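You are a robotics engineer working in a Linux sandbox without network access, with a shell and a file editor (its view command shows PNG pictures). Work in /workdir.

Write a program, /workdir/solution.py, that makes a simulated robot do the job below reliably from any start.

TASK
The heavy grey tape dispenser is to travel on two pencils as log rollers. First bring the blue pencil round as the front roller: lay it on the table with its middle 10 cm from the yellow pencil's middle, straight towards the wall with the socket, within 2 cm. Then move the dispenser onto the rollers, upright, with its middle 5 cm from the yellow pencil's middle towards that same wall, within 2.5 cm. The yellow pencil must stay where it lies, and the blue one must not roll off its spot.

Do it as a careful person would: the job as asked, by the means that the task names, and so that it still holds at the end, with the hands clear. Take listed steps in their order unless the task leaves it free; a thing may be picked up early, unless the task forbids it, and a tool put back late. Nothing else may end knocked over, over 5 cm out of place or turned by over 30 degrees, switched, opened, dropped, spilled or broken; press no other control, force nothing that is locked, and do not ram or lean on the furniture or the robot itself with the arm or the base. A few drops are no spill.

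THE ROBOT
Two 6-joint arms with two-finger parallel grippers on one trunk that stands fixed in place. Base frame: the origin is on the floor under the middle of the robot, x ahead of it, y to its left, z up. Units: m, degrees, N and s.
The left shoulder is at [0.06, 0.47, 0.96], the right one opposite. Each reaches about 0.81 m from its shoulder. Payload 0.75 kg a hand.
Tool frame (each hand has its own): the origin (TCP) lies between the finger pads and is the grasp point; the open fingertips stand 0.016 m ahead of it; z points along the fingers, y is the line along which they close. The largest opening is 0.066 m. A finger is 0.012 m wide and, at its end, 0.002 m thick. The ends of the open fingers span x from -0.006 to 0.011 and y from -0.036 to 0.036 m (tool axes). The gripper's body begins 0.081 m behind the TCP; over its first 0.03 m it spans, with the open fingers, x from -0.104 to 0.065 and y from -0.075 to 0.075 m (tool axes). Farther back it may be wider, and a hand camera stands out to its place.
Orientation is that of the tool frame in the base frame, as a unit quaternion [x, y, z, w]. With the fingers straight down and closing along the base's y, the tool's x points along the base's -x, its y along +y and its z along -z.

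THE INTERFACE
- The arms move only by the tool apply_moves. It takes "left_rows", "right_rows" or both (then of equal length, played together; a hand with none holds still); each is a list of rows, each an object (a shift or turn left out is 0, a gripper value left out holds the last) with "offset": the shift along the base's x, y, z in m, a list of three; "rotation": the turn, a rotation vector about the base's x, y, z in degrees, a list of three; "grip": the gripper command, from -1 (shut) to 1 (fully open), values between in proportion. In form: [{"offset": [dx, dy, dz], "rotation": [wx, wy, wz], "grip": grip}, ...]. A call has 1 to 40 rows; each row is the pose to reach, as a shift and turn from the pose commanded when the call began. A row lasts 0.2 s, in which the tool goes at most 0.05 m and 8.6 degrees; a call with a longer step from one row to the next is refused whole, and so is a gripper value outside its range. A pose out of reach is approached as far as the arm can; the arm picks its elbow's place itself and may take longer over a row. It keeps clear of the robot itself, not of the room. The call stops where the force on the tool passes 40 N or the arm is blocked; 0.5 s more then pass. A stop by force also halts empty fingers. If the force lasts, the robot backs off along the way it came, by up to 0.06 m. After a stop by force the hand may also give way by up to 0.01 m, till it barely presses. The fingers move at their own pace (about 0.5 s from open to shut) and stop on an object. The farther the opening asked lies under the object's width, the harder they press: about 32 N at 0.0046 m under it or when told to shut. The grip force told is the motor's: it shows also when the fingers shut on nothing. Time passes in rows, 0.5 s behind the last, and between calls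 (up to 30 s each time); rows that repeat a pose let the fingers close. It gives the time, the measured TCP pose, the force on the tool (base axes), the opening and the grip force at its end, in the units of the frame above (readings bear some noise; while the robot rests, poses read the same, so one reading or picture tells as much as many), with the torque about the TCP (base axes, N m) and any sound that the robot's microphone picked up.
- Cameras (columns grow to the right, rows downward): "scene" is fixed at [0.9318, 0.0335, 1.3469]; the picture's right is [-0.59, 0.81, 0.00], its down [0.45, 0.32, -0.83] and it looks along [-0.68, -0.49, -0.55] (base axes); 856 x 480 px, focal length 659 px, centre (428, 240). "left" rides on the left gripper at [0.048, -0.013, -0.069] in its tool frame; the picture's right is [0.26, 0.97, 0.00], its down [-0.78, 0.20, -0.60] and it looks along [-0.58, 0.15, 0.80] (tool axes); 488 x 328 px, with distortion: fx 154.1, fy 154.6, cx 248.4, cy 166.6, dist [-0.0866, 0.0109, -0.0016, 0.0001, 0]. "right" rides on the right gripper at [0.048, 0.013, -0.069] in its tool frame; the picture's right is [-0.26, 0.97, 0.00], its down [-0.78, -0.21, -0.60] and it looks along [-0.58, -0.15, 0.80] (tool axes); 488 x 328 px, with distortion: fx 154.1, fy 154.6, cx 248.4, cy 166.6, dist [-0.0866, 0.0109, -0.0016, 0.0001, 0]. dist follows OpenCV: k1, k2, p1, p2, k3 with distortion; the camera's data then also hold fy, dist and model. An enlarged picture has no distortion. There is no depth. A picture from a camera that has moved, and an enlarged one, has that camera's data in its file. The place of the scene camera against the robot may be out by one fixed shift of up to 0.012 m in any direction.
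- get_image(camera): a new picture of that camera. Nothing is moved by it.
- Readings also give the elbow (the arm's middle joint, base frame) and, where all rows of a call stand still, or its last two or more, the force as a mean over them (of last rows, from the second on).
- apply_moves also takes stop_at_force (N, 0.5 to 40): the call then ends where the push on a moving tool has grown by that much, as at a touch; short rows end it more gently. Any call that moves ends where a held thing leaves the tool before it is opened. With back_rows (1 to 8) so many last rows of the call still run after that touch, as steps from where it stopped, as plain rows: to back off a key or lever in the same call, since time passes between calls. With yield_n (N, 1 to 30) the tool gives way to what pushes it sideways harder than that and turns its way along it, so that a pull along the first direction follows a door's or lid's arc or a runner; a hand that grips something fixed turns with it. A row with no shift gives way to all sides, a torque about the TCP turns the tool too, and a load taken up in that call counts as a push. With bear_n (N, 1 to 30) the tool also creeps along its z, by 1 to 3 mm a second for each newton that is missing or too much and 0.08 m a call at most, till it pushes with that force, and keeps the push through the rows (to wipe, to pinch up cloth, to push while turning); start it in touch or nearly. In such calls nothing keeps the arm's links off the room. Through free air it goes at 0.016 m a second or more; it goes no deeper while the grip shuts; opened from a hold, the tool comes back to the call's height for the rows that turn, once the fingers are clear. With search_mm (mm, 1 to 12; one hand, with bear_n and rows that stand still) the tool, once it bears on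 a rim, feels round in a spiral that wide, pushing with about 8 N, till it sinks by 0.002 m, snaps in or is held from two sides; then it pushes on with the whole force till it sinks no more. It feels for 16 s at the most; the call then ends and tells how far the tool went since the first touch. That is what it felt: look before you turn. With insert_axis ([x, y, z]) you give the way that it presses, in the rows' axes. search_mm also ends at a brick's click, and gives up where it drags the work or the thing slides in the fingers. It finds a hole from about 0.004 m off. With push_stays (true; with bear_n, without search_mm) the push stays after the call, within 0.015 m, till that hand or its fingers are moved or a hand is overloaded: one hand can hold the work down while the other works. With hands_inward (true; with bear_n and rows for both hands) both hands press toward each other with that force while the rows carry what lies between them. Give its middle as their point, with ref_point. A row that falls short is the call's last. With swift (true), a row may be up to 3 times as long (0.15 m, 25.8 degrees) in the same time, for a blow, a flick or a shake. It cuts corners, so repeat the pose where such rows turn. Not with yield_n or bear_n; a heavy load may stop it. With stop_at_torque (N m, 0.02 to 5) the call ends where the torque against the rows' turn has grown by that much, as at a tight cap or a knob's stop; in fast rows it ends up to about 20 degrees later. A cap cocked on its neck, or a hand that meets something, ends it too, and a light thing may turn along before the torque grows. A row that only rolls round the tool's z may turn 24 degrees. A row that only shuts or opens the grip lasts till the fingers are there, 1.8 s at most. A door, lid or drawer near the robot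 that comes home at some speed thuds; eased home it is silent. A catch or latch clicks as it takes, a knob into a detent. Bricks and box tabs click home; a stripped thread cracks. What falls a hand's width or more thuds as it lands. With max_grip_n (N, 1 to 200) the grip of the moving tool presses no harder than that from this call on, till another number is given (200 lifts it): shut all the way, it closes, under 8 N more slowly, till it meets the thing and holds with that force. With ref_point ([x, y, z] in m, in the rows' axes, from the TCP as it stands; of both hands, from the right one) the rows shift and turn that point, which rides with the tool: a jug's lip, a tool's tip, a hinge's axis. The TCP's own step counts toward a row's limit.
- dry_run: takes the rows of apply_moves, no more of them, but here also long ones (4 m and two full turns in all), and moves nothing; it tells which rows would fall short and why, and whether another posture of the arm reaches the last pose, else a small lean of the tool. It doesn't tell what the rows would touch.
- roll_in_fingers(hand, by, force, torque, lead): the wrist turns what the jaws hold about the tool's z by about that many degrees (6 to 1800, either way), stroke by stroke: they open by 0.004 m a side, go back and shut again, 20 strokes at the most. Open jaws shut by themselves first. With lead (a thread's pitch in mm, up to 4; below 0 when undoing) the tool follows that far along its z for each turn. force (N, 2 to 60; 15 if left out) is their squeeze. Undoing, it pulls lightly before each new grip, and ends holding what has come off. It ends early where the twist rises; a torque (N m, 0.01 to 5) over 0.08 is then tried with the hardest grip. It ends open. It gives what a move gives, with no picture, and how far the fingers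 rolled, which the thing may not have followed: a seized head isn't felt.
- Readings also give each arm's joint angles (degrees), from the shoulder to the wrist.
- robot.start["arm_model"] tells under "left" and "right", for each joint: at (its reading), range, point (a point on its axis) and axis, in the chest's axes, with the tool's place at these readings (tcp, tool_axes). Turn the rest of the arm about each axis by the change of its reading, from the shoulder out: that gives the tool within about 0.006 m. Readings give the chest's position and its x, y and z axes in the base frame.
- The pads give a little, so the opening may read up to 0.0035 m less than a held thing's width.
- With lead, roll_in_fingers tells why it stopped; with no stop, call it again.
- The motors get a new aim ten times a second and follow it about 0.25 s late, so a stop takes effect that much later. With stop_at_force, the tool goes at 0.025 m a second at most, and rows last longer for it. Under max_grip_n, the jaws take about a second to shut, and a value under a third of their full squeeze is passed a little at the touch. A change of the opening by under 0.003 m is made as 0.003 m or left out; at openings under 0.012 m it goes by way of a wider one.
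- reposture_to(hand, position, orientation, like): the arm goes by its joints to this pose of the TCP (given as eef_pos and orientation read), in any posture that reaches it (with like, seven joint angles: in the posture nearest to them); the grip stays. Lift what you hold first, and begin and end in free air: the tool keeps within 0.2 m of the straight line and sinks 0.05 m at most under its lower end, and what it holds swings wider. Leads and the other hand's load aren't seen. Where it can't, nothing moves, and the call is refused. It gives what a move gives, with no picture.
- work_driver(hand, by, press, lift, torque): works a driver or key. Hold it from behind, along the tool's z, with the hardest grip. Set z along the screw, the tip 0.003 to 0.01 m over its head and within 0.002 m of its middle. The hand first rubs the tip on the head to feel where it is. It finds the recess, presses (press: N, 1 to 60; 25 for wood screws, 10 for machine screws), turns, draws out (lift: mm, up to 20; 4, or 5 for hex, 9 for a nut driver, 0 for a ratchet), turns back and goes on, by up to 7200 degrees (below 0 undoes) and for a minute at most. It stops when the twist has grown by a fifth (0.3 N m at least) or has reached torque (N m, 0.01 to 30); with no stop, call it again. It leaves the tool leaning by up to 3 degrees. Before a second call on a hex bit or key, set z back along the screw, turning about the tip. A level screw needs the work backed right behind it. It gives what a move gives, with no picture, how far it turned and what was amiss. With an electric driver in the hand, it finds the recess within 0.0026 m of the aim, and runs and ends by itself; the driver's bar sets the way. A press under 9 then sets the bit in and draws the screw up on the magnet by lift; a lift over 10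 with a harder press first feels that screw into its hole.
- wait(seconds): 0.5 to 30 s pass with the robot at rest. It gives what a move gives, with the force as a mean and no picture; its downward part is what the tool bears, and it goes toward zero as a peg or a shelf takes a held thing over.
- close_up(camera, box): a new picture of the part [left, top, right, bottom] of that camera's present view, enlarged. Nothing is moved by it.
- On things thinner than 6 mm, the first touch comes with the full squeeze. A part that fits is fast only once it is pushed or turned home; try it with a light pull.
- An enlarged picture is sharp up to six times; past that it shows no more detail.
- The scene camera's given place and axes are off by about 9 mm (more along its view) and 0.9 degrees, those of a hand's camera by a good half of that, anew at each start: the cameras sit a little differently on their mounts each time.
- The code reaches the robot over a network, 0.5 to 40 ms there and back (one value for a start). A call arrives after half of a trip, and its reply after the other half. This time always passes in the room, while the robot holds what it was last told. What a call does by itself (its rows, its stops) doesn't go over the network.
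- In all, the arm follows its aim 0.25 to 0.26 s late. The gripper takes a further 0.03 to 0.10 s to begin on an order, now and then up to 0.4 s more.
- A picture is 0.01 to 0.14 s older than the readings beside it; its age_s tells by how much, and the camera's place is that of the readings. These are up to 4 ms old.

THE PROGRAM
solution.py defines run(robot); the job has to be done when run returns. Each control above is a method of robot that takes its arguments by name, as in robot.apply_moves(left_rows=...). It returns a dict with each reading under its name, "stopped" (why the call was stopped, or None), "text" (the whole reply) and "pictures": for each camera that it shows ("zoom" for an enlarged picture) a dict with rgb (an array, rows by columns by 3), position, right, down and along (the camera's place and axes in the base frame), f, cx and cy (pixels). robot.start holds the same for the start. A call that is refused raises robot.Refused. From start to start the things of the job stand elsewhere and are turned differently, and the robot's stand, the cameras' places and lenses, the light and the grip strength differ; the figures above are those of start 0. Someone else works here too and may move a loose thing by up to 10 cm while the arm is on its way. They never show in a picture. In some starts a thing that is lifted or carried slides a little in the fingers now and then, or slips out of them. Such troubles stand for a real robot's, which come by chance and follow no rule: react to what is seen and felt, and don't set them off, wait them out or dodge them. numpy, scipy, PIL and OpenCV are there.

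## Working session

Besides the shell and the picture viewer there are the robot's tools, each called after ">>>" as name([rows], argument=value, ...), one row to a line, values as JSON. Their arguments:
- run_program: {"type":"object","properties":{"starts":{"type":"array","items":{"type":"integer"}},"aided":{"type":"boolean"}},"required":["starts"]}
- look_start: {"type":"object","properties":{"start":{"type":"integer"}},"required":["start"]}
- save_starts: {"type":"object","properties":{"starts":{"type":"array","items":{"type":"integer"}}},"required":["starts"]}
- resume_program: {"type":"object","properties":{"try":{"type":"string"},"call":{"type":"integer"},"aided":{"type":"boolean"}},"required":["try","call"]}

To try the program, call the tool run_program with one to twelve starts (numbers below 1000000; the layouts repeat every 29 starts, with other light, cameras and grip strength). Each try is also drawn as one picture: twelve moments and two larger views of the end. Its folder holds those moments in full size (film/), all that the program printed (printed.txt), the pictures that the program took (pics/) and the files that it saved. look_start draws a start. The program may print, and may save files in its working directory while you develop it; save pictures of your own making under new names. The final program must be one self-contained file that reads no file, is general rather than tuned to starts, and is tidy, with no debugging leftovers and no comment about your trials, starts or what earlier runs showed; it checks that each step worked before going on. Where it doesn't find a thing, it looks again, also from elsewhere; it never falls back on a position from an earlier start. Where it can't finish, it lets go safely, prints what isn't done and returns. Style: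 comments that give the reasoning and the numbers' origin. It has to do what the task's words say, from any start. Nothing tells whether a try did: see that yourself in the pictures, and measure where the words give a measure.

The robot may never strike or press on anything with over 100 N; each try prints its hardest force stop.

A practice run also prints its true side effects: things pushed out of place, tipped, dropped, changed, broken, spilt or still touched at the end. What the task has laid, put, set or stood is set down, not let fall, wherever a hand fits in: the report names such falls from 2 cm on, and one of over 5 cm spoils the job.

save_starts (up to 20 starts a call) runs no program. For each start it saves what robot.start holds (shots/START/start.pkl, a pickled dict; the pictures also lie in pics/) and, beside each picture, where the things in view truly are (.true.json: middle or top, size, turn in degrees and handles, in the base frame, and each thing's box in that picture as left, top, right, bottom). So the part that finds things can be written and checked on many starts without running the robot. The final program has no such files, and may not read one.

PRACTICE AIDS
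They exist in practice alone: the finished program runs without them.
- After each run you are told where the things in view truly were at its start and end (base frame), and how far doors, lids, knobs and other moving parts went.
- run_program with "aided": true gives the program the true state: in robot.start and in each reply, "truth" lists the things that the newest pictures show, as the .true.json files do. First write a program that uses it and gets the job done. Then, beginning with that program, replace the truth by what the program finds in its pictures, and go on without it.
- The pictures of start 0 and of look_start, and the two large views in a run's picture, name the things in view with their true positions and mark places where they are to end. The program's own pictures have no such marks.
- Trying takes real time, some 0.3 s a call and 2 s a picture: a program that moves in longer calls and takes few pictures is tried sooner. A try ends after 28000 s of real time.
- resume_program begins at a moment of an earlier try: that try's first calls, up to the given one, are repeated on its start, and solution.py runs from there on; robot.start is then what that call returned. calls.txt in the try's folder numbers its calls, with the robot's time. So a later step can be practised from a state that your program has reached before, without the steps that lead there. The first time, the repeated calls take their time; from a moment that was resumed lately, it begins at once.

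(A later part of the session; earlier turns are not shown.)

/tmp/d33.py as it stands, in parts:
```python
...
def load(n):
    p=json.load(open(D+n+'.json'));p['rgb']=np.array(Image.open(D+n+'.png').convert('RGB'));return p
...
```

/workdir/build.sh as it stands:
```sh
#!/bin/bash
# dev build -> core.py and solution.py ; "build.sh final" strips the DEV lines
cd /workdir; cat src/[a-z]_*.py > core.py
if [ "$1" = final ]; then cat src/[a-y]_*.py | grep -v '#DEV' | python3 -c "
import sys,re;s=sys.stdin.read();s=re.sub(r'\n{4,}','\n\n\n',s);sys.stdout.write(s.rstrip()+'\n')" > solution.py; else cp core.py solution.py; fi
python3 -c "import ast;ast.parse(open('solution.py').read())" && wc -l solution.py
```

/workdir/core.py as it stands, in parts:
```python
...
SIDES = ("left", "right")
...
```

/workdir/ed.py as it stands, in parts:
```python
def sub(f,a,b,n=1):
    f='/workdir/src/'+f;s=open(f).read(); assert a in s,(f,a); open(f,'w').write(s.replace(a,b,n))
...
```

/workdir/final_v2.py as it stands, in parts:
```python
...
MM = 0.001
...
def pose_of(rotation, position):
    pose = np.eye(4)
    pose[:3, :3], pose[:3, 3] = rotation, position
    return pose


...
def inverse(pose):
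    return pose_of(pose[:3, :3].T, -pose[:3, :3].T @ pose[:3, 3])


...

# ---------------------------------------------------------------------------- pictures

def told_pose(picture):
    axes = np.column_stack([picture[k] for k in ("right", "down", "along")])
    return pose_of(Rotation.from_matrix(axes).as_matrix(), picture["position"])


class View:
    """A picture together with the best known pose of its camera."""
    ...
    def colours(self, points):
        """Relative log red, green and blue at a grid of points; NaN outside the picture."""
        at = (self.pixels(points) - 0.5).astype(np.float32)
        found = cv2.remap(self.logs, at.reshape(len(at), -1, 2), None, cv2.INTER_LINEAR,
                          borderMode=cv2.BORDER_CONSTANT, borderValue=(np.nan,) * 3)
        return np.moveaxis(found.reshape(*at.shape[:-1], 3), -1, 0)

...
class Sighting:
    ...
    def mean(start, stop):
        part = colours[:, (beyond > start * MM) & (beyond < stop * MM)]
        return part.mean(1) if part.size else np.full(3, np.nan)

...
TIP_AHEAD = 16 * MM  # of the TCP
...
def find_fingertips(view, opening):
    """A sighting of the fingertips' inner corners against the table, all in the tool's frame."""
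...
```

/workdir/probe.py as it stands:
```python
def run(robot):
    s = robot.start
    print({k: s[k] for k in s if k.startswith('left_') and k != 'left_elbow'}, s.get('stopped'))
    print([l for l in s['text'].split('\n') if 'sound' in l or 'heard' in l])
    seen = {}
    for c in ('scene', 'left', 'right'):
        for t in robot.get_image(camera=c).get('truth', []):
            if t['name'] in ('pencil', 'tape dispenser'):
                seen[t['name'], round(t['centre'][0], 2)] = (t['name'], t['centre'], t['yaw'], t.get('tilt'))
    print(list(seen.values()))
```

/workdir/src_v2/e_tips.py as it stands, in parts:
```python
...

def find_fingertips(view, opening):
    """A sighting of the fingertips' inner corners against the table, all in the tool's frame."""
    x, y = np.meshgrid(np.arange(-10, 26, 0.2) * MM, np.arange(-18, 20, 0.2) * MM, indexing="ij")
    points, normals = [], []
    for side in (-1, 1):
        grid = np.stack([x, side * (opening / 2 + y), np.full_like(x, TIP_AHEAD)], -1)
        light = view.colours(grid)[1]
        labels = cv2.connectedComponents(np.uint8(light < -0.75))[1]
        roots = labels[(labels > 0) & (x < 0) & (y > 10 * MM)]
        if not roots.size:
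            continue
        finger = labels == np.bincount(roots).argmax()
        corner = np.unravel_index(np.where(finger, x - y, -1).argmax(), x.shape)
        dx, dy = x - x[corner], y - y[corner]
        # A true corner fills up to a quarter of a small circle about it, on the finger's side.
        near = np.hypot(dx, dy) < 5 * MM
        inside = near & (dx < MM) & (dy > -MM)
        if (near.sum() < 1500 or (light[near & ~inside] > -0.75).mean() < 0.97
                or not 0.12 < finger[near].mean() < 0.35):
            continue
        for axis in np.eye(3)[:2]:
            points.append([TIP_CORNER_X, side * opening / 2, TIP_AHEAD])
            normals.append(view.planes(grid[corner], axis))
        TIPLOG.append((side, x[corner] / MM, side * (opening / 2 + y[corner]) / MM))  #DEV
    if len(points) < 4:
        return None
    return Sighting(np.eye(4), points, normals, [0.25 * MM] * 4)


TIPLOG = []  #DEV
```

>>> resume_program(try="027_start3042", call=186, aided=true)

```text
start 3042: the program ran to its end; ended at 197 s after 3 calls; force stops 1, the hardest at 40 N; side effects: none; picture: runs/029_start3042/film.png
truly, at the start (base frame, m): pencil middle [0.4, -0.148, 0.764], turned -90.0 degrees; table front strip top [0.325, -0.17, 0.76], turned -90.0 degrees; tape dispenser middle [0.328, 0.159, 0.796], turned 0.0 degrees; pencil middle [0.315, -0.019, 0.764], turned -90.0 degrees; water brush middle [0.514, -0.119, 0.772], turned 147.0 degrees; blue card middle [0.535, 0.185, 0.76], its own corners [[0.476, 0.222, 0.76], [0.481, 0.14, 0.76], [0.594, 0.148, 0.76], [0.589, 0.23, 0.76]], 100% lying open; pen cap middle [0.536, 0.046, 0.771], turned -105.0 degrees; brush head middle [0.57, -0.078, 0.772], turned 151.0 degrees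; pen cap middle [0.553, 0.054, 0.771], turned 72.0 degrees; gift box lid middle [0.535, 0.33, 0.788], turned -94.0 degrees; gift box middle [0.535, 0.33, 0.776], turned -94.0 degrees; pen cap middle [0.56, 0.025, 0.771], turned -95.0 degrees; pen cap middle [0.546, 0.0, 0.771], turned -103.0 degrees; pen cap middle [0.556, 0.011, 0.771], turned 74.0 degrees; flamingo card middle [0.619, -0.098, 0.765], its own corners [[0.557, -0.065, 0.765], [0.568, -0.147, 0.765], [0.68, -0.131, 0.765], [0.669, -0.05, 0.765]], 100% lying open; harbour brush pen middle [0.588, 0.03, 0.77], turned -105.0 degrees
truly, at the end (base frame, m): pencil middle [0.415, -0.018, 0.764], turned -91.0 degrees; table front strip top [0.325, -0.17, 0.76], turned -90.0 degrees; tape dispenser middle [0.335, 0.035, 0.801], turned -3.0 degrees; pencil middle [0.301, -0.025, 0.764], turned -93.0 degrees; pen cap middle [0.546, 0.0, 0.771], turned -103.0 degrees; pen cap middle [0.553, 0.054, 0.771], turned 72.0 degrees; pen cap middle [0.556, 0.011, 0.771], turned 74.0 degrees; pen cap middle [0.56, 0.025, 0.771], turned -95.0 degrees; water brush middle [0.514, -0.119, 0.772], turned 147.0 degrees; blue card middle [0.535, 0.185, 0.76], its own corners [[0.476, 0.222, 0.76], [0.481, 0.14, 0.76], [0.594, 0.148, 0.76], [0.589, 0.23, 0.76]], 100% lying open; brush head middle [0.57, -0.078, 0.772], turned 151.0 degrees; harbour brush pen middle [0.588, 0.03, 0.77], turned -105.0 degrees; melon brush pen middle [0.599, -0.014, 0.77], turned -103.0 degrees; lagoon brush pen middle [0.606, 0.037, 0.77], turned 72.0 degrees; rosehip brush pen middle [0.609, -0.003, 0.77], turned 74.0 degrees; foxglove brush pen middle [0.613, 0.01, 0.77], turned -95.0 degrees
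{'left_eef_pos': [0.3304, 0.023, 0.805], 'left_orientation': [0.023, 0.998, -0.018, 0.049], 'left_ft_force': [6.1, -9.4, 1.0], 'left_torque': [0.23, -0.02, -0.01], 'left_gripper_width': 0.0596, 'left_finger_force': 0.3, 'left_joint angles': [60.3, 41.2, 0.0, 77.3, -4.5, 57.0, 59.9]} stopped in row 3 (left hand): the force on the tool passed its limit at 40 N (the readings are from after the stop); the commanded pose is now the measured one
[]
[('pencil', [0.415, -0.018, 0.764], -91.0, 0), ('tape dispenser', [0.335, 0.035, 0.801], -3.0, 4), ('pencil', [0.301, -0.025, 0.764], -93.0, 147)]
```

>>> resume_program(try="027_start3042", call=196, aided=true)

```text
start 3042: the program ran to its end; ended at 209 s after 3 calls; force stops 1, the hardest at 40 N; side effects: none; picture: runs/030_start3042/film.png
truly, at the start (base frame, m): pencil middle [0.4, -0.148, 0.764], turned -90.0 degrees; table front strip top [0.325, -0.17, 0.76], turned -90.0 degrees; tape dispenser middle [0.328, 0.159, 0.796], turned 0.0 degrees; pencil middle [0.315, -0.019, 0.764], turned -90.0 degrees; water brush middle [0.514, -0.119, 0.772], turned 147.0 degrees; blue card middle [0.535, 0.185, 0.76], its own corners [[0.476, 0.222, 0.76], [0.481, 0.14, 0.76], [0.594, 0.148, 0.76], [0.589, 0.23, 0.76]], 100% lying open; pen cap middle [0.536, 0.046, 0.771], turned -105.0 degrees; brush head middle [0.57, -0.078, 0.772], turned 151.0 degrees; pen cap middle [0.553, 0.054, 0.771], turned 72.0 degrees; gift box lid middle [0.535, 0.33, 0.788], turned -94.0 degrees; gift box middle [0.535, 0.33, 0.776], turned -94.0 degrees; pen cap middle [0.56, 0.025, 0.771], turned -95.0 degrees; pen cap middle [0.546, 0.0, 0.771], turned -103.0 degrees; pen cap middle [0.556, 0.011, 0.771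], turned 74.0 degrees; flamingo card middle [0.619, -0.098, 0.765], its own corners [[0.557, -0.065, 0.765], [0.568, -0.147, 0.765], [0.68, -0.131, 0.765], [0.669, -0.05, 0.765]], 100% lying open; harbour brush pen middle [0.588, 0.03, 0.77], turned -105.0 degrees
truly, at the end (base frame, m): pencil middle [0.415, -0.018, 0.764], turned -91.0 degrees; table front strip top [0.325, -0.17, 0.76], turned -90.0 degrees; tape dispenser middle [0.336, 0.033, 0.801], turned -2.0 degrees; pencil middle [0.302, -0.028, 0.764], turned -92.0 degrees; pen cap middle [0.546, 0.0, 0.771], turned -103.0 degrees; water brush middle [0.514, -0.119, 0.772], turned 147.0 degrees; brush head middle [0.57, -0.078, 0.772], turned 151.0 degrees; blue card middle [0.535, 0.185, 0.76], its own corners [[0.476, 0.222, 0.76], [0.481, 0.14, 0.76], [0.594, 0.148, 0.76], [0.589, 0.23, 0.76]], 100% lying open; harbour brush pen middle [0.588, 0.03, 0.77], turned -105.0 degrees; melon brush pen middle [0.599, -0.014, 0.77], turned -103.0 degrees; lagoon brush pen middle [0.606, 0.037, 0.77], turned 72.0 degrees; rosehip brush pen middle [0.609, -0.003, 0.77], turned 74.0 degrees; foxglove brush pen middle [0.613, 0.01, 0.77], turned -95.0 degrees; flamingo card middle [0.619, -0.098, 0.765], its own corners [[0.557, -0.065, 0.765], [0.568, -0.147, 0.765], [0.68, -0.131, 0.765], [0.669, -0.05, 0.765]], 100% lying open; sponge middle [0.53, -0.525, 0.776]; blank white card middle [0.517, -0.366, 0.765], its own corners [[0.475, -0.422, 0.765], [0.557, -0.423, 0.765], [0.559, -0.31, 0.765], [0.477, -0.309, 0.765]], 100% lying open
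{'left_eef_pos': [0.3349, 0.0221, 0.9674], 'left_orientation': [0.013, 1.0, -0.016, 0.019], 'left_ft_force': [-13.5, 22.6, -6.7], 'left_torque': [-0.21, -0.29, 0.04], 'left_gripper_width': 0.066, 'left_finger_force': 0.1, 'left_joint angles': [58.8, 33.7, 0.0, 58.1, -0.8, 85.5, 57.2]} None
[]
[('pencil', [0.415, -0.018, 0.764], -91.0, 0), ('tape dispenser', [0.336, 0.033, 0.801], -2.0, 4), ('pencil', [0.302, -0.028, 0.764], -92.0, 147)]
```

```bash
cd /workdir && cp solution.py probe.py && cp final_v2.py solution.py
```

```text
(no output)
```

```bash
cd /workdir && cmp solution.py final_v2.py; cat slips.py; python3 slips.py 2>&1 | cut -c1-260 | tail -40
```

```text
import sys,re
for r in sys.argv[1:]:
    on=0;row=''
    for l in open(f'runs/{r}/dev.txt'):
        if l.startswith('plan'):on='dispenser' in l;print(row,'\n'+r,l.strip()) if on else 0;row=''
        if not on:continue
        m=re.match(r'  #(\d+) t(\S+) \w+ \d+ \[(.*?)\] F \[(.*?)\] T \[(.*?)\] w (\S+) (\S+)(.*)',l)
        if m and float(m[7])>10:
            if row:print(row)
            row=f"#{m[1]} t{m[2]} {[round(float(x)) for x in m[3].split()]} Fz{m[4].split(',')[2]} w{float(m[6])*1e3:.0f} g{float(m[7]):.0f} {'STOP'*('stopped' in m[8])} {'SOUND'*('[' in m[8])}"
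        m=re.match(r' +TRUE \[\(\[(.*?)\], (\S+), (\S+), \[(\S+),',l)
        if m:row+=f" T{[round(float(x)*1e3) for x in m[1].split(',')]} y{float(m[2]):.0f} tilt{m[3]} foot{float(m[4])*1e3-760:.0f}"
        if l.startswith('slid'):row+=' s'+','.join('%.0f'%float(x) for x in l[6:-2].split())
        if l.startswith('SETB'):row+=' SETBACK'
    print(row)
```

```bash
cd /workdir && grep -l "not in the fingers\|arm stopped" runs/*/printed.txt; cat rep.py | head -30; cat t_far.py
```

```text
runs/009_start0/printed.txt
runs/009_start27/printed.txt
runs/016_start10/printed.txt
runs/016_start5/printed.txt
runs/017_start15/printed.txt
runs/017_start18/printed.txt
runs/017_start20/printed.txt
runs/017_start23/printed.txt
runs/027_start3042/printed.txt
"""rep.py RUNPREFIX : one line a try from dev.txt"""
import sys,glob,re,numpy as np
for d in sorted(sum((glob.glob(f'/workdir/runs/{p}*') for p in sys.argv[1:]),[])):
    o=[];tl=0;sl=[];F=0;none=0
    for l in open(d+'/dev.txt'):
        w=l.split()
        if w[0]=='plan':o.append(f'{w[1][0]}{w[2][0].upper()}{float(w[3]):.0f}')
        if w[0]=='SETBACK':o.append('!'+re.sub(r'.*hand\): ','',l[8:-1])[4:32]+f'#{n}!')
        if w[0]=='touch':o.append(f't{float(w[1]):.0f}')
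        if w[0]=='STATE':o.append('('+','.join('%.0f'%float(x) for x in l[7:-2].split())+')')
        if w[0]=='tilt':tl=max(tl,float(w[1]))
        if w[0]=='slid':sl.append(np.array(l[6:-2].split(),float))
        if w[0]=='see' and('NONE' in l or 'REJ' in l):none+=1
        if w[0][0]=='#':n=w[0][1:];F=max(F,np.linalg.norm(eval(re.search(r'F (\[.*?\])',l)[1])))
    print(d.split('/')[-1],' '.join(o),'| slid',np.abs(sl).max(0).round().tolist() if sl else '','tilt',tl,'F',int(F),'miss',none)
import sys,pickle,json,exlib,multiprocessing as mp
import core
from core import *
N=[]
core.note=lambda *a:N.append(a)
st=int(sys.argv[1])
class r: pass
r.start={'truth':json.load(open(f'shots/{st}/pics/000_scene.true.json'))['things']}
T=exlib.things(r);T['dispenser']=T.pop('disp');T={k:on_table(*t['centre'][:2],t['yaw']*DEG) for k,t in T.items()}
r.start=pickle.load(open(f'shots/{st}/start.pkl','rb'));j=Job(r)
for k in T:j.belief.put(k,T[k],Belief.FLAT)
j.belief.put('blue',j.goal('blue'),Belief.FLAT);j.dispenser_side=np.sign((inverse(T['yellow'])@T['dispenser'])[0,3])
def one(a):
    d,t,yw=a;res=[]
    j.take=lambda n,a,h:res.append(f'{"P" if abs(h[0,1])>.5 else a.side[0]}{np.arccos(-h[2,2])/DEG:.0f}'+(f'({N[-1][2]*1e3:.0f})' if abs(h[0,1])>.5 else '')) or setattr(j,'h',(a,h)) or True
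    j.carry_dispenser=lambda g:res.append('ok')
    def drag(g):
        res.append('%.0f'%(1e3*max(j.h[0].stretch(p@j.h[1]) for p in route(j.belief.place('dispenser'),g,.01))));j.belief.put('dispenser',g,Belief.FLAT)
    j.drag_dispenser=drag
    j.belief.put('dispenser',T['dispenser']@pose_of(turn(UP*yw*DEG),[d*np.cos(t*DEG),d*np.sin(t*DEG),0]),Belief.FLAT)
    for _ in range(5):
        try:j.shift_dispenser(lambda:j.goal('dispenser'))
        except Setback:res.append('X');break
        if res[-1]=='ok':break
    return ' '.join(res)
with mp.Pool(2) as p:
    for d in (.05,.075,.1):
        for t in (-30,0,30,60,90,120):
            print(d,t,' | '.join(p.map(one,[(d,t,y) for y in (-10,0,10)])))
```

```bash
cd /workdir && python3 - <<'E'
import pickle,re,numpy as np
for r in '016_start10 016_start5 017_start15 017_start18 017_start20 017_start23'.split():
    n=0;ev=[]
    for l in open(f'runs/{r}/dev.txt'):
        m=re.match(r'  #(\d+)',l)
        if m:n=int(m[1])
        if l.startswith('SETBACK') and('not in the' in l or 'stopped' in l):ev.append((n,l[8:40]))
    try:S=pickle.load(open(f'runs/{r}/sights.pkl','rb'))
    except Exception as e:print(r,e);continue
    def T(name,pick):
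        c=[s for s in S if s['name']==name and s.get('truth') and pick(s['n'])]
        return c
    for n,what in ev:
        b=T('yellow',lambda k:k<n)[-1:];a=T('yellow',lambda k:k>n)[:1];d=T('dispenser',lambda k:k>n)[:1]
        f=lambda s:sorted((np.array(t['centre'][:2])*1e3).round().astype(int).tolist() for t in s[0]['truth']) if s else None
        print(r,n,what[4:24],'pencils',f(b),'->',f(a),'disp',[(t['centre'],t.get('tilt')) for t in d[0]['truth']] if d else None)
E
```

```text
016_start10 115 left arm stopped: st pencils [[375, -50], [473, -53]] -> [[375, -50], [473, -53]] disp [([0.321, 0.225, 0.796], 0)]
016_start5 118 left arm stopped: st pencils [[380, -51], [481, -51]] -> [[380, -57], [481, -51]] disp [([0.388, 0.059, 0.796], 0)]
017_start15 81 left arm stopped: st pencils [[321, 1], [420, 1]] -> [[321, 1], [420, 1]] disp [([0.343, 0.153, 0.796], 0)]
017_start18 133 dispenser is not in  pencils [[375, -53], [476, -56]] -> [[364, -71], [475, -61]] disp [([0.409, 0.039, 0.801], 7)]
017_start20 106 left arm stopped: st pencils [[312, -74], [412, -74]] -> [[311, -85], [423, -106]] disp [([0.366, 0.023, 0.8], 8)]
017_start20 138 left arm stopped: st pencils [[311, -85], [423, -106]] -> [[327, -139], [424, -138]] disp [([0.355, -0.014, 0.796], 0)]
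017_start23 92 left arm stopped: st pencils [[373, -73], [472, -72]] -> [[373, -73], [472, -72]] disp [([0.336, 0.091, 0.796], 0)]
```

```bash
cd /workdir && sed -n 55,165p runs/027_start3038/calls.txt | awk '{printf "%s:%s:%s ", $1,$2,substr($4,1,2)}'; echo; for f in runs/027_start3038/pics/*.json; do python3 -c "
import json,sys,os;j=json.load(open('$f'));p=j['position']
if p[2]<1.1 and p[1]>0.1: print(os.path.basename('$f')[:8],p,end='; ')"; done | cut -c1-2200
```

```text
55:58.7:ap 56:60.1:ap 57:61.2:ap 58:61.3:cl 59:61.3:cl 60:61.5:cl 61:61.5:cl 62:62.0:cl 63:67.8:ap 64:71.4:ap 65:71.4:ge 66:71.5:cl 67:71.7:cl 68:71.8:cl 69:73.9:ap 70:73.9:ge 71:74.0:cl 72:76.1:ap 73:76.1:ge 74:76.2:cl 75:78.2:ap 76:78.2:ge 77:78.3:cl 78:80.1:ap 79:81.8:ap 80:83.2:ap 81:84.5:ap 82:86.3:ap 83:87.8:ap 84:89.2:ap 85:90.1:ap 86:90.2:ge 87:90.2:cl 88:90.3:cl 89:90.4:cl 90:92.0:ap 91:92.0:ge 92:92.0:cl 93:92.1:cl 94:92.2:cl 95:94.4:ap 96:94.4:ge 97:94.5:cl 98:96.5:ap 99:96.5:ge 100:96.5:cl 101:98.2:ap 102:98.3:ge 103:98.3:cl 104:100.3:ap 105:101.3:ap 106:102.2:ap 107:103.6:ap 108:104.9:ap 109:106.3:ap 110:108.0:ap 111:109.6:ap 112:110.9:ap 113:111.9:ap 114:111.9:ge 115:112.0:cl 116:112.0:cl 117:112.1:cl 118:113.7:ap 119:113.7:ge 120:113.8:cl 121:113.9:cl 122:114.0:cl 123:116.1:ap 124:116.1:ge 125:116.2:cl 126:118.1:ap 127:118.2:ge 128:118.2:cl 129:120.1:ap 130:120.1:ge 131:120.2:cl 132:122.2:ap 133:123.2:ap 134:124.7:ap 135:126.1:ap 136:127.2:ap 137:128.6:ap 138:130.1:ap 139:130.2:ge 140:131.1:ap 141:132.4:ap 142:132.5:ge 143:133.4:ap 144:133.5:ge 145:134.6:ap 146:134.7:ge 147:135.8:ap 148:135.9:ge 149:136.8:ap 150:136.9:ge 151:138.0:ap 152:138.1:ge 153:139.2:ap 154:139.3:ge 155:140.4:ap 156:140.4:ge 157:141.4:ap 158:141.4:ge 159:142.6:ap 160:142.6:ge 161:143.6:ap 162:143.6:ge 163:144.8:ap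 164:144.8:ge 165:146.0:ap 
000_left [0.2782, 0.1264, 1.0649]; 076_left [0.3441, 0.1396, 1.0202]; 077_zoom [0.3441, 0.1396, 1.0203]; 078_zoom [0.3441, 0.1396, 1.0203]; 079_zoom [0.3441, 0.1395, 1.0203]; 082_left [0.3376, 0.1412, 0.9829]; 083_zoom [0.3374, 0.1411, 0.9822]; 085_left [0.3388, 0.1425, 0.9454]; 086_zoom [0.3388, 0.1426, 0.9453]; 088_left [0.3395, 0.1412, 0.9189]; 089_zoom [0.3393, 0.1413, 0.9187]; 100_left [0.3396, 0.1414, 1.0388]; 101_zoom [0.3396, 0.1414, 1.0388]; 102_zoom [0.3397, 0.1414, 1.0388]; 103_zoom [0.3397, 0.1414, 1.0389]; 106_left [0.3404, 0.1429, 1.0409]; 107_zoom [0.3404, 0.1429, 1.0409]; 108_zoom [0.3404, 0.1429, 1.0409]; 109_zoom [0.3404, 0.1429, 1.0409]; 111_left [0.3392, 0.1411, 0.9809]; 112_zoom [0.3392, 0.1411, 0.9809]; 114_left [0.3408, 0.1431, 0.9465]; 115_zoom [0.3408, 0.1431, 0.9464]; 118_left [0.3405, 0.1415, 0.9213]; 119_zoom [0.3405, 0.1415, 0.9213]; 132_left [0.3405, 0.1407, 1.0378]; 133_zoom [0.3405, 0.1407, 1.0378]; 134_zoom [0.3405, 0.1407, 1.0379]; 135_zoom [0.3405, 0.1407, 1.0379]; 137_left [0.3408, 0.1431, 1.0406]; 138_zoom [0.3408, 0.1431, 1.0407]; 139_zoom [0.3408, 0.1431, 1.0407]; 140_zoom [0.3408, 0.1431, 1.0407]; 143_left [0.3383, 0.1409, 0.9844]; 144_zoom [0.3383, 0.1409, 0.9844]; 146_left [0.3419, 0.1435, 0.9463]; 147_zoom [0.3419, 0.1436, 0.9462]; 149_left [0.3388, 0.1471, 0.9189]; 150_zoom [0.3388, 0.1471, 0.9189]; 160_left [0.342, 0.1484, 0.8577]; 163_left [0.3412, 0.1466, 0.8726]; 165_left [0.3416, 0.1465, 0.8749]; 167_left [0.3419, 0.1405, 0.8804]; 169_left [0.3408, 0.132, 0.8776]; 171_left [0.3409, 0.1276, 0.8749]; 174_left [0.3408, 0.1189, 0.8754]; 176_left [0.3408, 0.1141, 0.8757]; 178_left [0.3389, 0.1059, 0.8757]; 180_left [0.3402, 0.1008, 0.8752]; 
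```

```bash
cd /workdir && cat > /tmp/d38.py <<'E'
import sys,json,numpy as np,cv2,pickle
sys.path.insert(0,'/workdir')
from PIL import Image
from final_v2 import *
D='/workdir/runs/027_start3038/pics/'
def load(n):
    p=json.load(open(D+n+'.json'));p['rgb']=np.array(Image.open(D+n+'.png').convert('RGB'));return p
st=pickle.load(open('/workdir/shots/22/start.pkl','rb'))
told=pose_of(Rotation.from_quat(st['left_orientation']).as_matrix(),st['left_eef_pos'])
M=inverse(told)@told_pose(st['pictures']['left']);print(M.round(4))
x, y = np.meshgrid(np.arange(-10, 26, 0.2) * MM, np.arange(-18, 20, 0.2) * MM, indexing="ij")
rows=[]
for n in '076 082 085 088 100 111 114 118 143 146 149'.split():
    p=load(n+'_left');v=View(p,M);op=.066;out=[];tl=[cv2.resize(p['rgb'],(268,180))]
    for side in (-1,1):
        grid = np.stack([x, side * (op / 2 + y), np.full_like(x, TIP_AHEAD)], -1)
        light = v.colours(grid)[1]
        labels = cv2.connectedComponents(np.uint8(light < -0.75))[1]
        roots = labels[(labels > 0) & (x < 0) & (y > 10 * MM)]
        finger = labels == np.bincount(roots).argmax()
        corner = np.unravel_index(np.where(finger, x - y, -1).argmax(), x.shape)
        dx, dy = x - x[corner], y - y[corner]
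        near = np.hypot(dx, dy) < 5 * MM
        inside = near & (dx < MM) & (dy > -MM)
        out.append('(%.1f %.1f) n%d out%.2f fill%.2f bg%.2f fg%.2f'%(x[corner]/MM,y[corner]/MM,near.sum(),(light[near & ~inside] > -0.75).mean(),finger[near].mean(),np.median(light[near&~inside]),np.median(light[finger])))
        im=np.repeat(np.uint8(np.clip(np.exp(np.nan_to_num(light))*200,0,255))[...,None],3,2);im[finger,2]=160
        cv2.circle(im,(int(corner[1]),int(corner[0])),3,(255,0,0),-1);tl.append(im)
    print(n,find_fingertips(v,op) is not None,*out,sep=' | ')
    if n in '076 085 088 114 146 149'.split():rows.append(np.hstack(tl))
Image.fromarray(np.vstack([np.hstack(rows[i:i+2]) for i in (0,2,4)])).save('/tmp/m38.png')
E
python3 /tmp/d38.py
```

```text
[[ 2.566e-01 -7.754e-01 -5.770e-01  4.770e-02]
 [ 9.665e-01  2.062e-01  1.528e-01 -1.290e-02]
 [ 5.000e-04 -5.969e-01  8.023e-01 -6.980e-02]
 [ 0.000e+00  0.000e+00  0.000e+00  1.000e+00]]
076 | True | (6.8 -15.0) n1701 out1.00 fill0.32 bg-0.32 fg-1.36 | (3.0 0.4) n1961 out1.00 fill0.25 bg-0.10 fg-1.74
082 | False | (-7.4 -15.6) n1276 out1.00 fill0.30 bg-0.33 fg-1.31 | (2.8 0.4) n1961 out1.00 fill0.25 bg0.06 fg-1.65
085 | False | (3.2 4.2) n1961 out0.96 fill0.24 bg-0.46 fg-1.50 | (2.4 -0.0) n1961 out1.00 fill0.26 bg-0.03 fg-1.75
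088 | False | (25.6 -13.4) n1045 out1.00 fill0.43 bg-0.64 fg-0.88 | (3.0 0.4) n1961 out1.00 fill0.25 bg-0.07 fg-1.80
100 | False | (3.6 -16.8) n1300 out1.00 fill0.43 bg-0.27 fg-1.29 | (2.4 -0.0) n1961 out1.00 fill0.26 bg0.02 fg-1.72
111 | False | (-8.8 -16.6) n883 out1.00 fill0.26 bg-0.44 fg-1.38 | (2.4 -0.0) n1961 out1.00 fill0.26 bg-0.00 fg-1.73
114 | True | (3.2 4.4) n1961 out0.99 fill0.23 bg-0.30 fg-1.40 | (2.4 -0.0) n1961 out1.00 fill0.25 bg0.06 fg-1.65
118 | True | (-1.4 -3.4) n1961 out1.00 fill0.12 bg-0.65 fg-1.49 | (2.4 -0.0) n1961 out1.00 fill0.25 bg0.04 fg-1.67
143 | False | (-8.0 -17.4) n867 out1.00 fill0.38 bg-0.43 fg-1.37 | (2.4 -0.0) n1961 out1.00 fill0.26 bg0.02 fg-1.70
146 | True | (3.2 4.4) n1961 out1.00 fill0.24 bg-0.31 fg-1.35 | (2.4 0.2) n1961 out1.00 fill0.25 bg0.12 fg-1.60
149 | False | (25.8 -18.0) n516 outnan fill0.76 bgnan fg-1.28 | (3.0 0.4) n1961 out1.00 fill0.25 bg-0.06 fg-1.80/tmp/d38.py:25: RuntimeWarning: Mean of empty slice.
  out.append('(%.1f %.1f) n%d out%.2f fill%.2f bg%.2f fg%.2f'%(x[corner]/MM,y[corner]/MM,near.sum(),(light[near & ~inside] > -0.75).mean(),finger[near].mean(),np.median(light[near&~inside]),np.median(light[finger])))
numpy/_core/_methods.py:144: RuntimeWarning: invalid value encountered in scalar divide
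  ret = ret.dtype.type(ret / rcount)
numpy/_core/fromnumeric.py:3860: RuntimeWarning: Mean of empty slice.
  return _methods._mean(a, axis=axis, dtype=dtype,
numpy/_core/_methods.py:144: RuntimeWarning: invalid value encountered in divide
  ret = ret.dtype.type(ret / rcount)
```

View /tmp/m38.png

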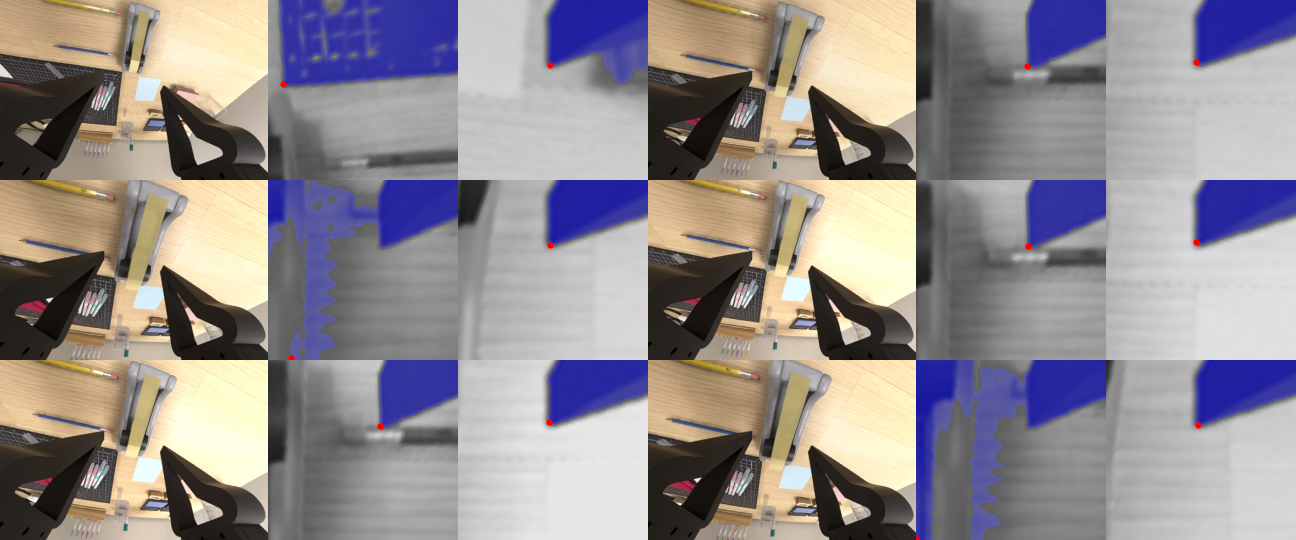

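```bash
cd /workdir && ./build.sh
```

```text
1512 solution.py
```

>>> run_program(starts=[3038], aided=true)

```text
start 3038: the program ran to its end; ended at 143 s after 154 calls; force stops 0; side effects: none; picture: runs/031_start3038/film.png
truly, at the start (base frame, m): pencil middle [0.398, -0.133, 0.764], turned -90.0 degrees; table front strip top [0.325, -0.12, 0.76], turned -90.0 degrees; tape dispenser middle [0.384, 0.159, 0.796], turned 0.0 degrees; pencil middle [0.327, 0.024, 0.764], turned -90.0 degrees; water brush middle [0.514, -0.069, 0.772], turned 147.0 degrees; pen cap middle [0.536, 0.096, 0.771], turned -105.0 degrees; pen cap middle [0.553, 0.104, 0.771], turned 72.0 degrees; pen cap middle [0.546, 0.05, 0.771], turned -103.0 degrees; pen cap middle [0.56, 0.075, 0.771], turned -95.0 degrees; pen cap middle [0.556, 0.061, 0.771], turned 74.0 degrees; blue card middle [0.535, 0.235, 0.76], its own corners [[0.476, 0.272, 0.76], [0.481, 0.19, 0.76], [0.594, 0.198, 0.76], [0.589, 0.28, 0.76]], 100% lying open; brush head middle [0.57, -0.028, 0.772], turned 151.0 degrees; harbour brush pen middle [0.588, 0.08, 0.77], turned -105.0 degrees; blank white card middle [0.517, -0.316, 0.765], its own corners [[0.475, -0.372, 0.765], [0.557, -0.373, 0.765], [0.559, -0.26, 0.765], [0.477, -0.259, 0.765]], 100% lying open; lagoon brush pen middle [0.606, 0.088, 0.77], turned 72.0 degrees; flamingo card middle [0.619, -0.048, 0.765], its own corners [[0.557, -0.015, 0.765], [0.568, -0.096, 0.765], [0.68, -0.081, 0.765], [0.669, 0.0, 0.765]], 100% lying open
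truly, at the end (base frame, m): pencil middle [0.424, 0.026, 0.764], turned -90.0 degrees; table front strip top [0.325, -0.12, 0.76], turned -90.0 degrees; tape dispenser middle [0.381, 0.021, 0.803], turned 0.0 degrees; pencil middle [0.328, 0.024, 0.764], turned -90.0 degrees; tumbler middle [0.54, 0.52, 0.806], turned -90.0 degrees; gift box lid middle [0.535, 0.38, 0.788], turned -94.0 degrees; sponge middle [0.53, -0.475, 0.776]; gift box middle [0.535, 0.38, 0.776], turned -94.0 degrees; blank white card middle [0.517, -0.316, 0.765], its own corners [[0.475, -0.372, 0.765], [0.557, -0.373, 0.765], [0.559, -0.26, 0.765], [0.477, -0.259, 0.765]], 100% lying open
Done.
calls 154 t 142.5 off [0.7, 4.7, 4.8]
```

```bash
cd /workdir && cp final_v2.py solution.py; grep "^tips\|^SETB\|^reset\|^plan\|^see.*dispenser left" $(ls -d runs/*_start3038 | tail -1)/dev.txt | sed 's/  */ /g' | cut -c1-170
```

```text
reset yellow None
reset blue [0.4 0.3 4. ]
reset dispenser [0.5 0.3 4. ]
tips right False 0 [0. 0. 0. 0. 0. 0.] [ 5.1 0.5 46. ]
tips right False 0 [-0.2 2.6 -0.9 0.1 -0.2 -0. ] [ 1.8 0.1 32. ]
tips right False 0 [-0.4 2.7 -1. 0.1 -0.2 0. ] [ 3.7 1.1 32. ]
plan blue right 12.0
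tips right False 0 [-0.1 2.8 -1.2 0.2 -0.2 0. ] [ 3.9 1.3 35. ]
tips right True 1 [-0.4 4.9 -3.2 0.1 -0.2 -0.1] [1. 0.8 4. ]
tips right True 2 [-0.5 5.1 -3.2 0.2 -0.2 -0. ] [0.7 0.3 4. ]
plan dispenser left 0.0
tips left True 0 [-0. 0. -0. -0. 0. 0.] [107.2 68.1 4. ]
see #68 dispenser left 0.03 whole [388.6 154.9 0.2 0. -0.1 -0.1] [ 10.1 2.2 114. ] err [4.6, -4.1, 0.2]
tips left True 0 [-2.6 -1. 2. -0.1 -0. 0.2] [216.2 72.8 4. ]
see #71 dispenser left 0.03 whole [389.6 154.8 0.2 0. -0.1 -0.1] [ 7. 1.3 110. ] err [5.6, -4.2, 0.2]
tips left True 1 [ 2.7 -4.5 2.9 0. 0.3 -0.3] [5. 4.4 4. ]
see #74 dispenser left 0.03 whole [387.9 156.7 0.3 0. -0.1 -0.1] [ 5.7 0.5 101. ] err [3.9, -2.3, 0.3]
tips left False 1 [ 2.7 -4.5 2.9 0. 0.3 -0.3] [ 5.7 0.5 101. ]
see #77 dispenser left 0.03 whole [388.3 156.9 0.3 0. -0.1 -0.1] [ 5.3 1.1 77. ] err [4.3, -2.1, 0.3]
tips left False 1 [ 2.7 -4.5 2.9 -0. 0.3 -0.3] [ 5.3 1.1 77. ]
see #146 dispenser left 0.03 whole [383.7 19.9 0.1 8.8 -0.4 0.6] [ 4.8 0.3 109. ] err [2.7, -1.1, 0.1]
tips left False 1 [ 2.7 -4.6 2.9 -0. 0.3 -0.3] [ 4.8 0.3 109. ]
see #151 dispenser left 0.03 whole [384.9 20. 0.1 8.1 -1.1 0.1] [ 7.5 1.4 73. ] err [3.9, -1.0, 0.1]
```

```bash
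cd /workdir && python3 - <<'E'
from ed import sub
sub('e_tips.py','def find_fingertips(view, opening):','def find_fingertips(views, opening):')
sub('e_tips.py','''        light = view.colours(grid)[1]
''','''        # A finger is dark in every view, whereas the mat or a shadow is behind it only in some.
        light = np.max([view.colours(grid)[1] for view in views], axis=0)
''')
E
./build.sh >/dev/null; cp final_v2.py solution.py; sed -n 72,86p src/i_eyes.py; cat > t_stack.py <<'E'
import glob,pickle,json,multiprocessing as mp,core
from core import *
from PIL import Image
def one(f):
    try:S=[s for s in pickle.load(open(f,'rb')) if s['name']=='tips']
    except Exception:return []
    out=[]
    for side in SIDES:
        q=[s for s in S if (s['cam'][1,3]<0)==(side=='left')]
        if not q:continue
        M=q[0]['cam'];b=f.replace('sights.pkl',f'pics/000_{side}')
        try:
            p=json.load(open(b+'.json'));p['rgb']=np.array(Image.open(b+'.png').convert('RGB'));old=[(.0659,View(p,M))]
        except Exception:old=[]
        R=[]
        for s in q:
            old.append((s['opening'],View(s['pic'],M)));V=[v for o,v in old if abs(o-s['opening'])<.5*MM][-4:]
            r=[]
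            for vs in (V[-1:],V):
                core.TIPLOG.clear();g=find_fingertips(vs,s['opening'])
                r.append(np.array([(x,sd*y-s['opening']/2/MM) for sd,x,y in core.TIPLOG]).ravel() if g else None)
            R.append(r)
        out.append((f.split('/')[1],side,R))
    return out
with mp.Pool(2) as p:A=sum(p.map(one,sorted(glob.glob('runs/*/sights.pkl'))),[])
n=np.zeros((2,3),int);first=[[],[]];D=[]
for r,side,R in A:
    al=[c for x in R for c in x if c is not None]
    ref=np.median(al,0) if al else None;row=['','']
    for x in R:
        for k in (0,1):
            c=0 if x[k] is None else 1 if np.abs(x[k]-ref).max()<2 else 2
            n[k,c]+=1;row[k]+='.oX'[c]
        if x[0] is not None and x[1] is not None:D.append(x[1]-x[0])
    for k in(0,1):first[k].append(row[k].find('o'))
    if 'X' in row[0]+row[1] or 'o' not in row[0] or any(a=='o'!=b for a,b in zip(*row)):print(r,side,*row)
print(len(A),'none/good/bad single',n[0],'stack',n[1]);print([np.bincount(np.array(f)+1).tolist() for f in first])
D=np.array(D);print('stack-single',np.median(D,0).round(2),np.percentile(np.abs(D),95,axis=0).round(2))
E
timeout 550 python3 t_stack.py
```

```text
        return self.spot(name, camera, place, 0.03) or self.spot(name, camera, place, 0.12)

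    def see_fingertips(self, side):
        """Learn how the camera sits on the hand. Two pictures with wood behind the tips will do."""
        if self.fingertips_seen[side] >= 2:
            return
        picture = self.robot.get_image(camera=side)["pictures"][side]
        sighting = find_fingertips(View(picture, self.mount(side)), self.arms[side].opening)
        SIGHTS.append(dict(n=watch.n, name="tips", pic=picture, cam=self.mount(side), opening=self.arms[side].opening, got=sighting is not None))  #DEV
        if sighting and self.belief.update(lambda: sighting.misfit(inverse(self.mount(side)))):
            self.fingertips_seen[side] += 1
        note("tips", side, sighting is not None, self.fingertips_seen[side], self.belief[side, "mount"] / np.repeat([MM, DEG], 3), self.belief.last)  #DEV

    def view_of_held(self, side, hold):
        """The hand's view, posed in the frame of the thing that it holds."""multiprocessing.pool.RemoteTraceback: 
"""
Traceback (most recent call last):
  File "/workdir/t_stack.py", line 20, in one
    core.TIPLOG.clear();g=find_fingertips(vs,s['opening'])
                          ~~~~~~~~~~~~~~~^^^^^^^^^^^^^^^^^
  File "/workdir/core.py", line 536, in find_fingertips
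    normals.append(view.planes(grid[corner], axis))
                   ^^^^
NameError: name 'view' is not defined. Did you mean: 'View'?
"""

The above exception was the direct cause of the following exception:

Traceback (most recent call last):
  File "/workdir/t_stack.py", line 25, in <module>
    with mp.Pool(2) as p:A=sum(p.map(one,sorted(glob.glob('runs/*/sights.pkl'))),[])
                               ~~~~~^^^^^^^^^^^^^^^^^^^^^^^^^^^^^^^^^^^^^^^^^^^^
NameError: name 'view' is not defined
```

```bash
cd /workdir && sed -i 's/normals.append(view.planes(grid\[corner\], axis))/normals.append(views[0].planes(grid[corner], axis))/' src/e_tips.py && ./build.sh >/dev/null; cp final_v2.py solution.py; timeout 550 python3 t_stack.py 2>&1 | tail -50
```

```text
015_start22 left X..o........... Xoooooooooooooo
015_start24 right ...... ....oo
015_start3 left .Xooo..ooo. ooooooooooo
015_start5 right ...........oo oo..o.oo.XXoo
016_start10 right ..o...X ooooo.X
016_start12 right ..... .....
016_start13 left X...oo oooooo
016_start16 left XXXX XXXX
016_start16 right ......... oo.oo.oo.
016_start22 left X..o. Xoooo
016_start8 left XXo.. Xoooo
016_start8 right ..... oo..o
017_start17 right ...oo XXXoo
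017_start20 right ....o......Xo ooo.ooooo..oo
017_start28 left Xoo ooo
018_start5 right ..... oo..o
019_start202 right ...oo XXXoo
019_start208 right ..... oo..o
019_start209 left .oo Xoo
019_start211 left XXoo oooo
022_start221 left oX.o oooo
022_start230 right ...X. oo.Xo
031_start3038 left X.o... Xooooo
120 none/good/bad single [378 186  18] stack [122 441  19]
[[8, 39, 7, 16, 23, 19, 6, 0, 1, 0, 0, 0, 1], [2, 86, 16, 3, 10, 3]]
stack-single [0. 0. 0. 0.] [0.6  0.77 0.4  0.4 ]
```

```bash
cd /workdir && cat >> t_stack.py <<'E'
E2=[]
for r,side,R in A:
    al=[c for x in R for c in x if c is not None]
    if not al:continue
    ref=np.median(al,0);st=[x[1] for x in R if x[1] is not None]
    bad=[(i,(c-ref).round(1).tolist()) for i,c in enumerate(st) if np.abs(c-ref).max()>=1.3]
    if bad:print('BAD',r,side,'ref',ref.round(1).tolist(),bad[:3])
    E2+=[np.abs(c-ref).max() for c in st[:2]]
print('BAD hist',np.histogram(E2,[0,.5,1,1.5,2,4,8,40])[0])
E
timeout 550 python3 t_stack.py 2>&1 | grep BAD | cut -c1-200
```

```text
BAD 011_start0 right ref [13.0, 2.2, 12.6, 0.6] [(0, [0.2, 1.4, 0.0, 1.2]), (1, [0.2, 1.4, 0.0, 1.4]), (2, [0.2, 1.4, 0.0, 1.4])]
BAD 014_start0 right ref [13.0, 2.2, 12.6, 0.4] [(0, [0.2, 1.4, 0.0, 1.4]), (1, [0.2, 1.4, 0.0, 1.6]), (2, [0.2, 1.4, 0.0, 1.6])]
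BAD 014_start23 right ref [10.4, 4.8, 10.6, 1.6] [(2, [0.0, -1.4, -0.2, -1.6])]
BAD 015_start22 left ref [5.4, 0.6, 5.4, 0.2] [(0, [0.6, -7.8, 0.0, -0.2])]
BAD 015_start4 right ref [4.0, 2.4, 4.4, -8.4] [(2, [0.2, 2.0, -0.2, 1.8])]
BAD 015_start5 right ref [12.0, 3.4, 12.2, -2.0] [(5, [2.6, -1.4, 0.0, 0.2]), (6, [3.0, -1.4, 0.0, 0.2])]
BAD 015_start7 right ref [14.4, -2.4, 13.8, -1.2] [(3, [-0.2, 1.4, 0.2, 1.0])]
BAD 016_start10 right ref [7.6, 7.0, 7.9, 1.8] [(5, [0.2, -2.0, 0.1, -2.2])]
BAD 016_start11 right ref [7.0, -2.4, 7.8, 10.4] [(2, [0.4, -1.4, 0.0, -1.4])]
BAD 016_start13 right ref [12.0, 5.2, 12.4, 2.0] [(2, [0.0, -1.4, 0.0, -1.6])]
BAD 016_start16 left ref [1.8, -8.7, 3.3, 3.2] [(0, [-7.6, -5.1, 0.1, 0.0]), (1, [-7.6, -5.1, 0.1, 0.0]), (2, [1.6, 4.7, -0.3, 0.4])]
BAD 016_start22 left ref [5.2, 0.6, 5.4, 0.2] [(0, [0.8, -7.8, 0.0, -0.2])]
BAD 016_start8 left ref [1.6, 1.7, 0.4, 2.8] [(0, [-3.2, -4.9, 0.0, 0.0])]
BAD 017_start17 right ref [9.8, 1.8, 10.0, -1.8] [(0, [0.6, -12.2, -0.2, -0.2]), (1, [0.6, -12.2, -0.2, -0.2]), (2, [-0.4, -12.2, -0.2, -0.2])]
BAD 017_start23 right ref [10.4, 4.8, 10.6, 1.6] [(2, [0.0, -1.4, -0.2, -1.6])]
BAD 018_start23 right ref [10.4, 4.8, 10.6, 1.6] [(2, [0.0, -1.4, -0.2, -1.6])]
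BAD 019_start202 right ref [10.6, -7.4, 11.0, 4.2] [(0, [0.0, -2.4, 0.0, -2.6]), (1, [0.0, -2.4, 0.0, -2.6]), (2, [0.0, -2.4, 0.0, -2.6])]
BAD 019_start209 left ref [5.6, 4.4, 5.0, -0.8] [(0, [0.0, 0.0, -11.6, -12.6])]
BAD 022_start230 right ref [-4.4, -12.4, 6.6, 4.2] [(2, [11.2, 10.8, 0.4, -0.6])]
BAD 022_start232 right ref [8.2, -3.0, 8.4, 1.6] [(0, [0.0, -1.4, -0.2, -1.4]), (1, [0.0, -1.4, -0.2, -1.4]), (2, [0.0, -1.4, -0.2, -1.4])]
BAD 022_start233 right ref [8.8, 1.4, 9.0, -4.2] [(4, [0.2, 1.4, -0.2, 0.8])]
BAD 031_start3038 left ref [3.0, 4.4, 2.2, 0.2] [(0, [-7.4, -20.0, 0.0, 0.0])]
BAD 031_start3038 right ref [11.8, -3.0, 11.8, 1.2] [(0, [0.2, -1.6, 0.0, -1.4]), (1, [0.0, -1.8, 0.0, -1.6])]
BAD hist [204   9   8   3   2   5   4]
```

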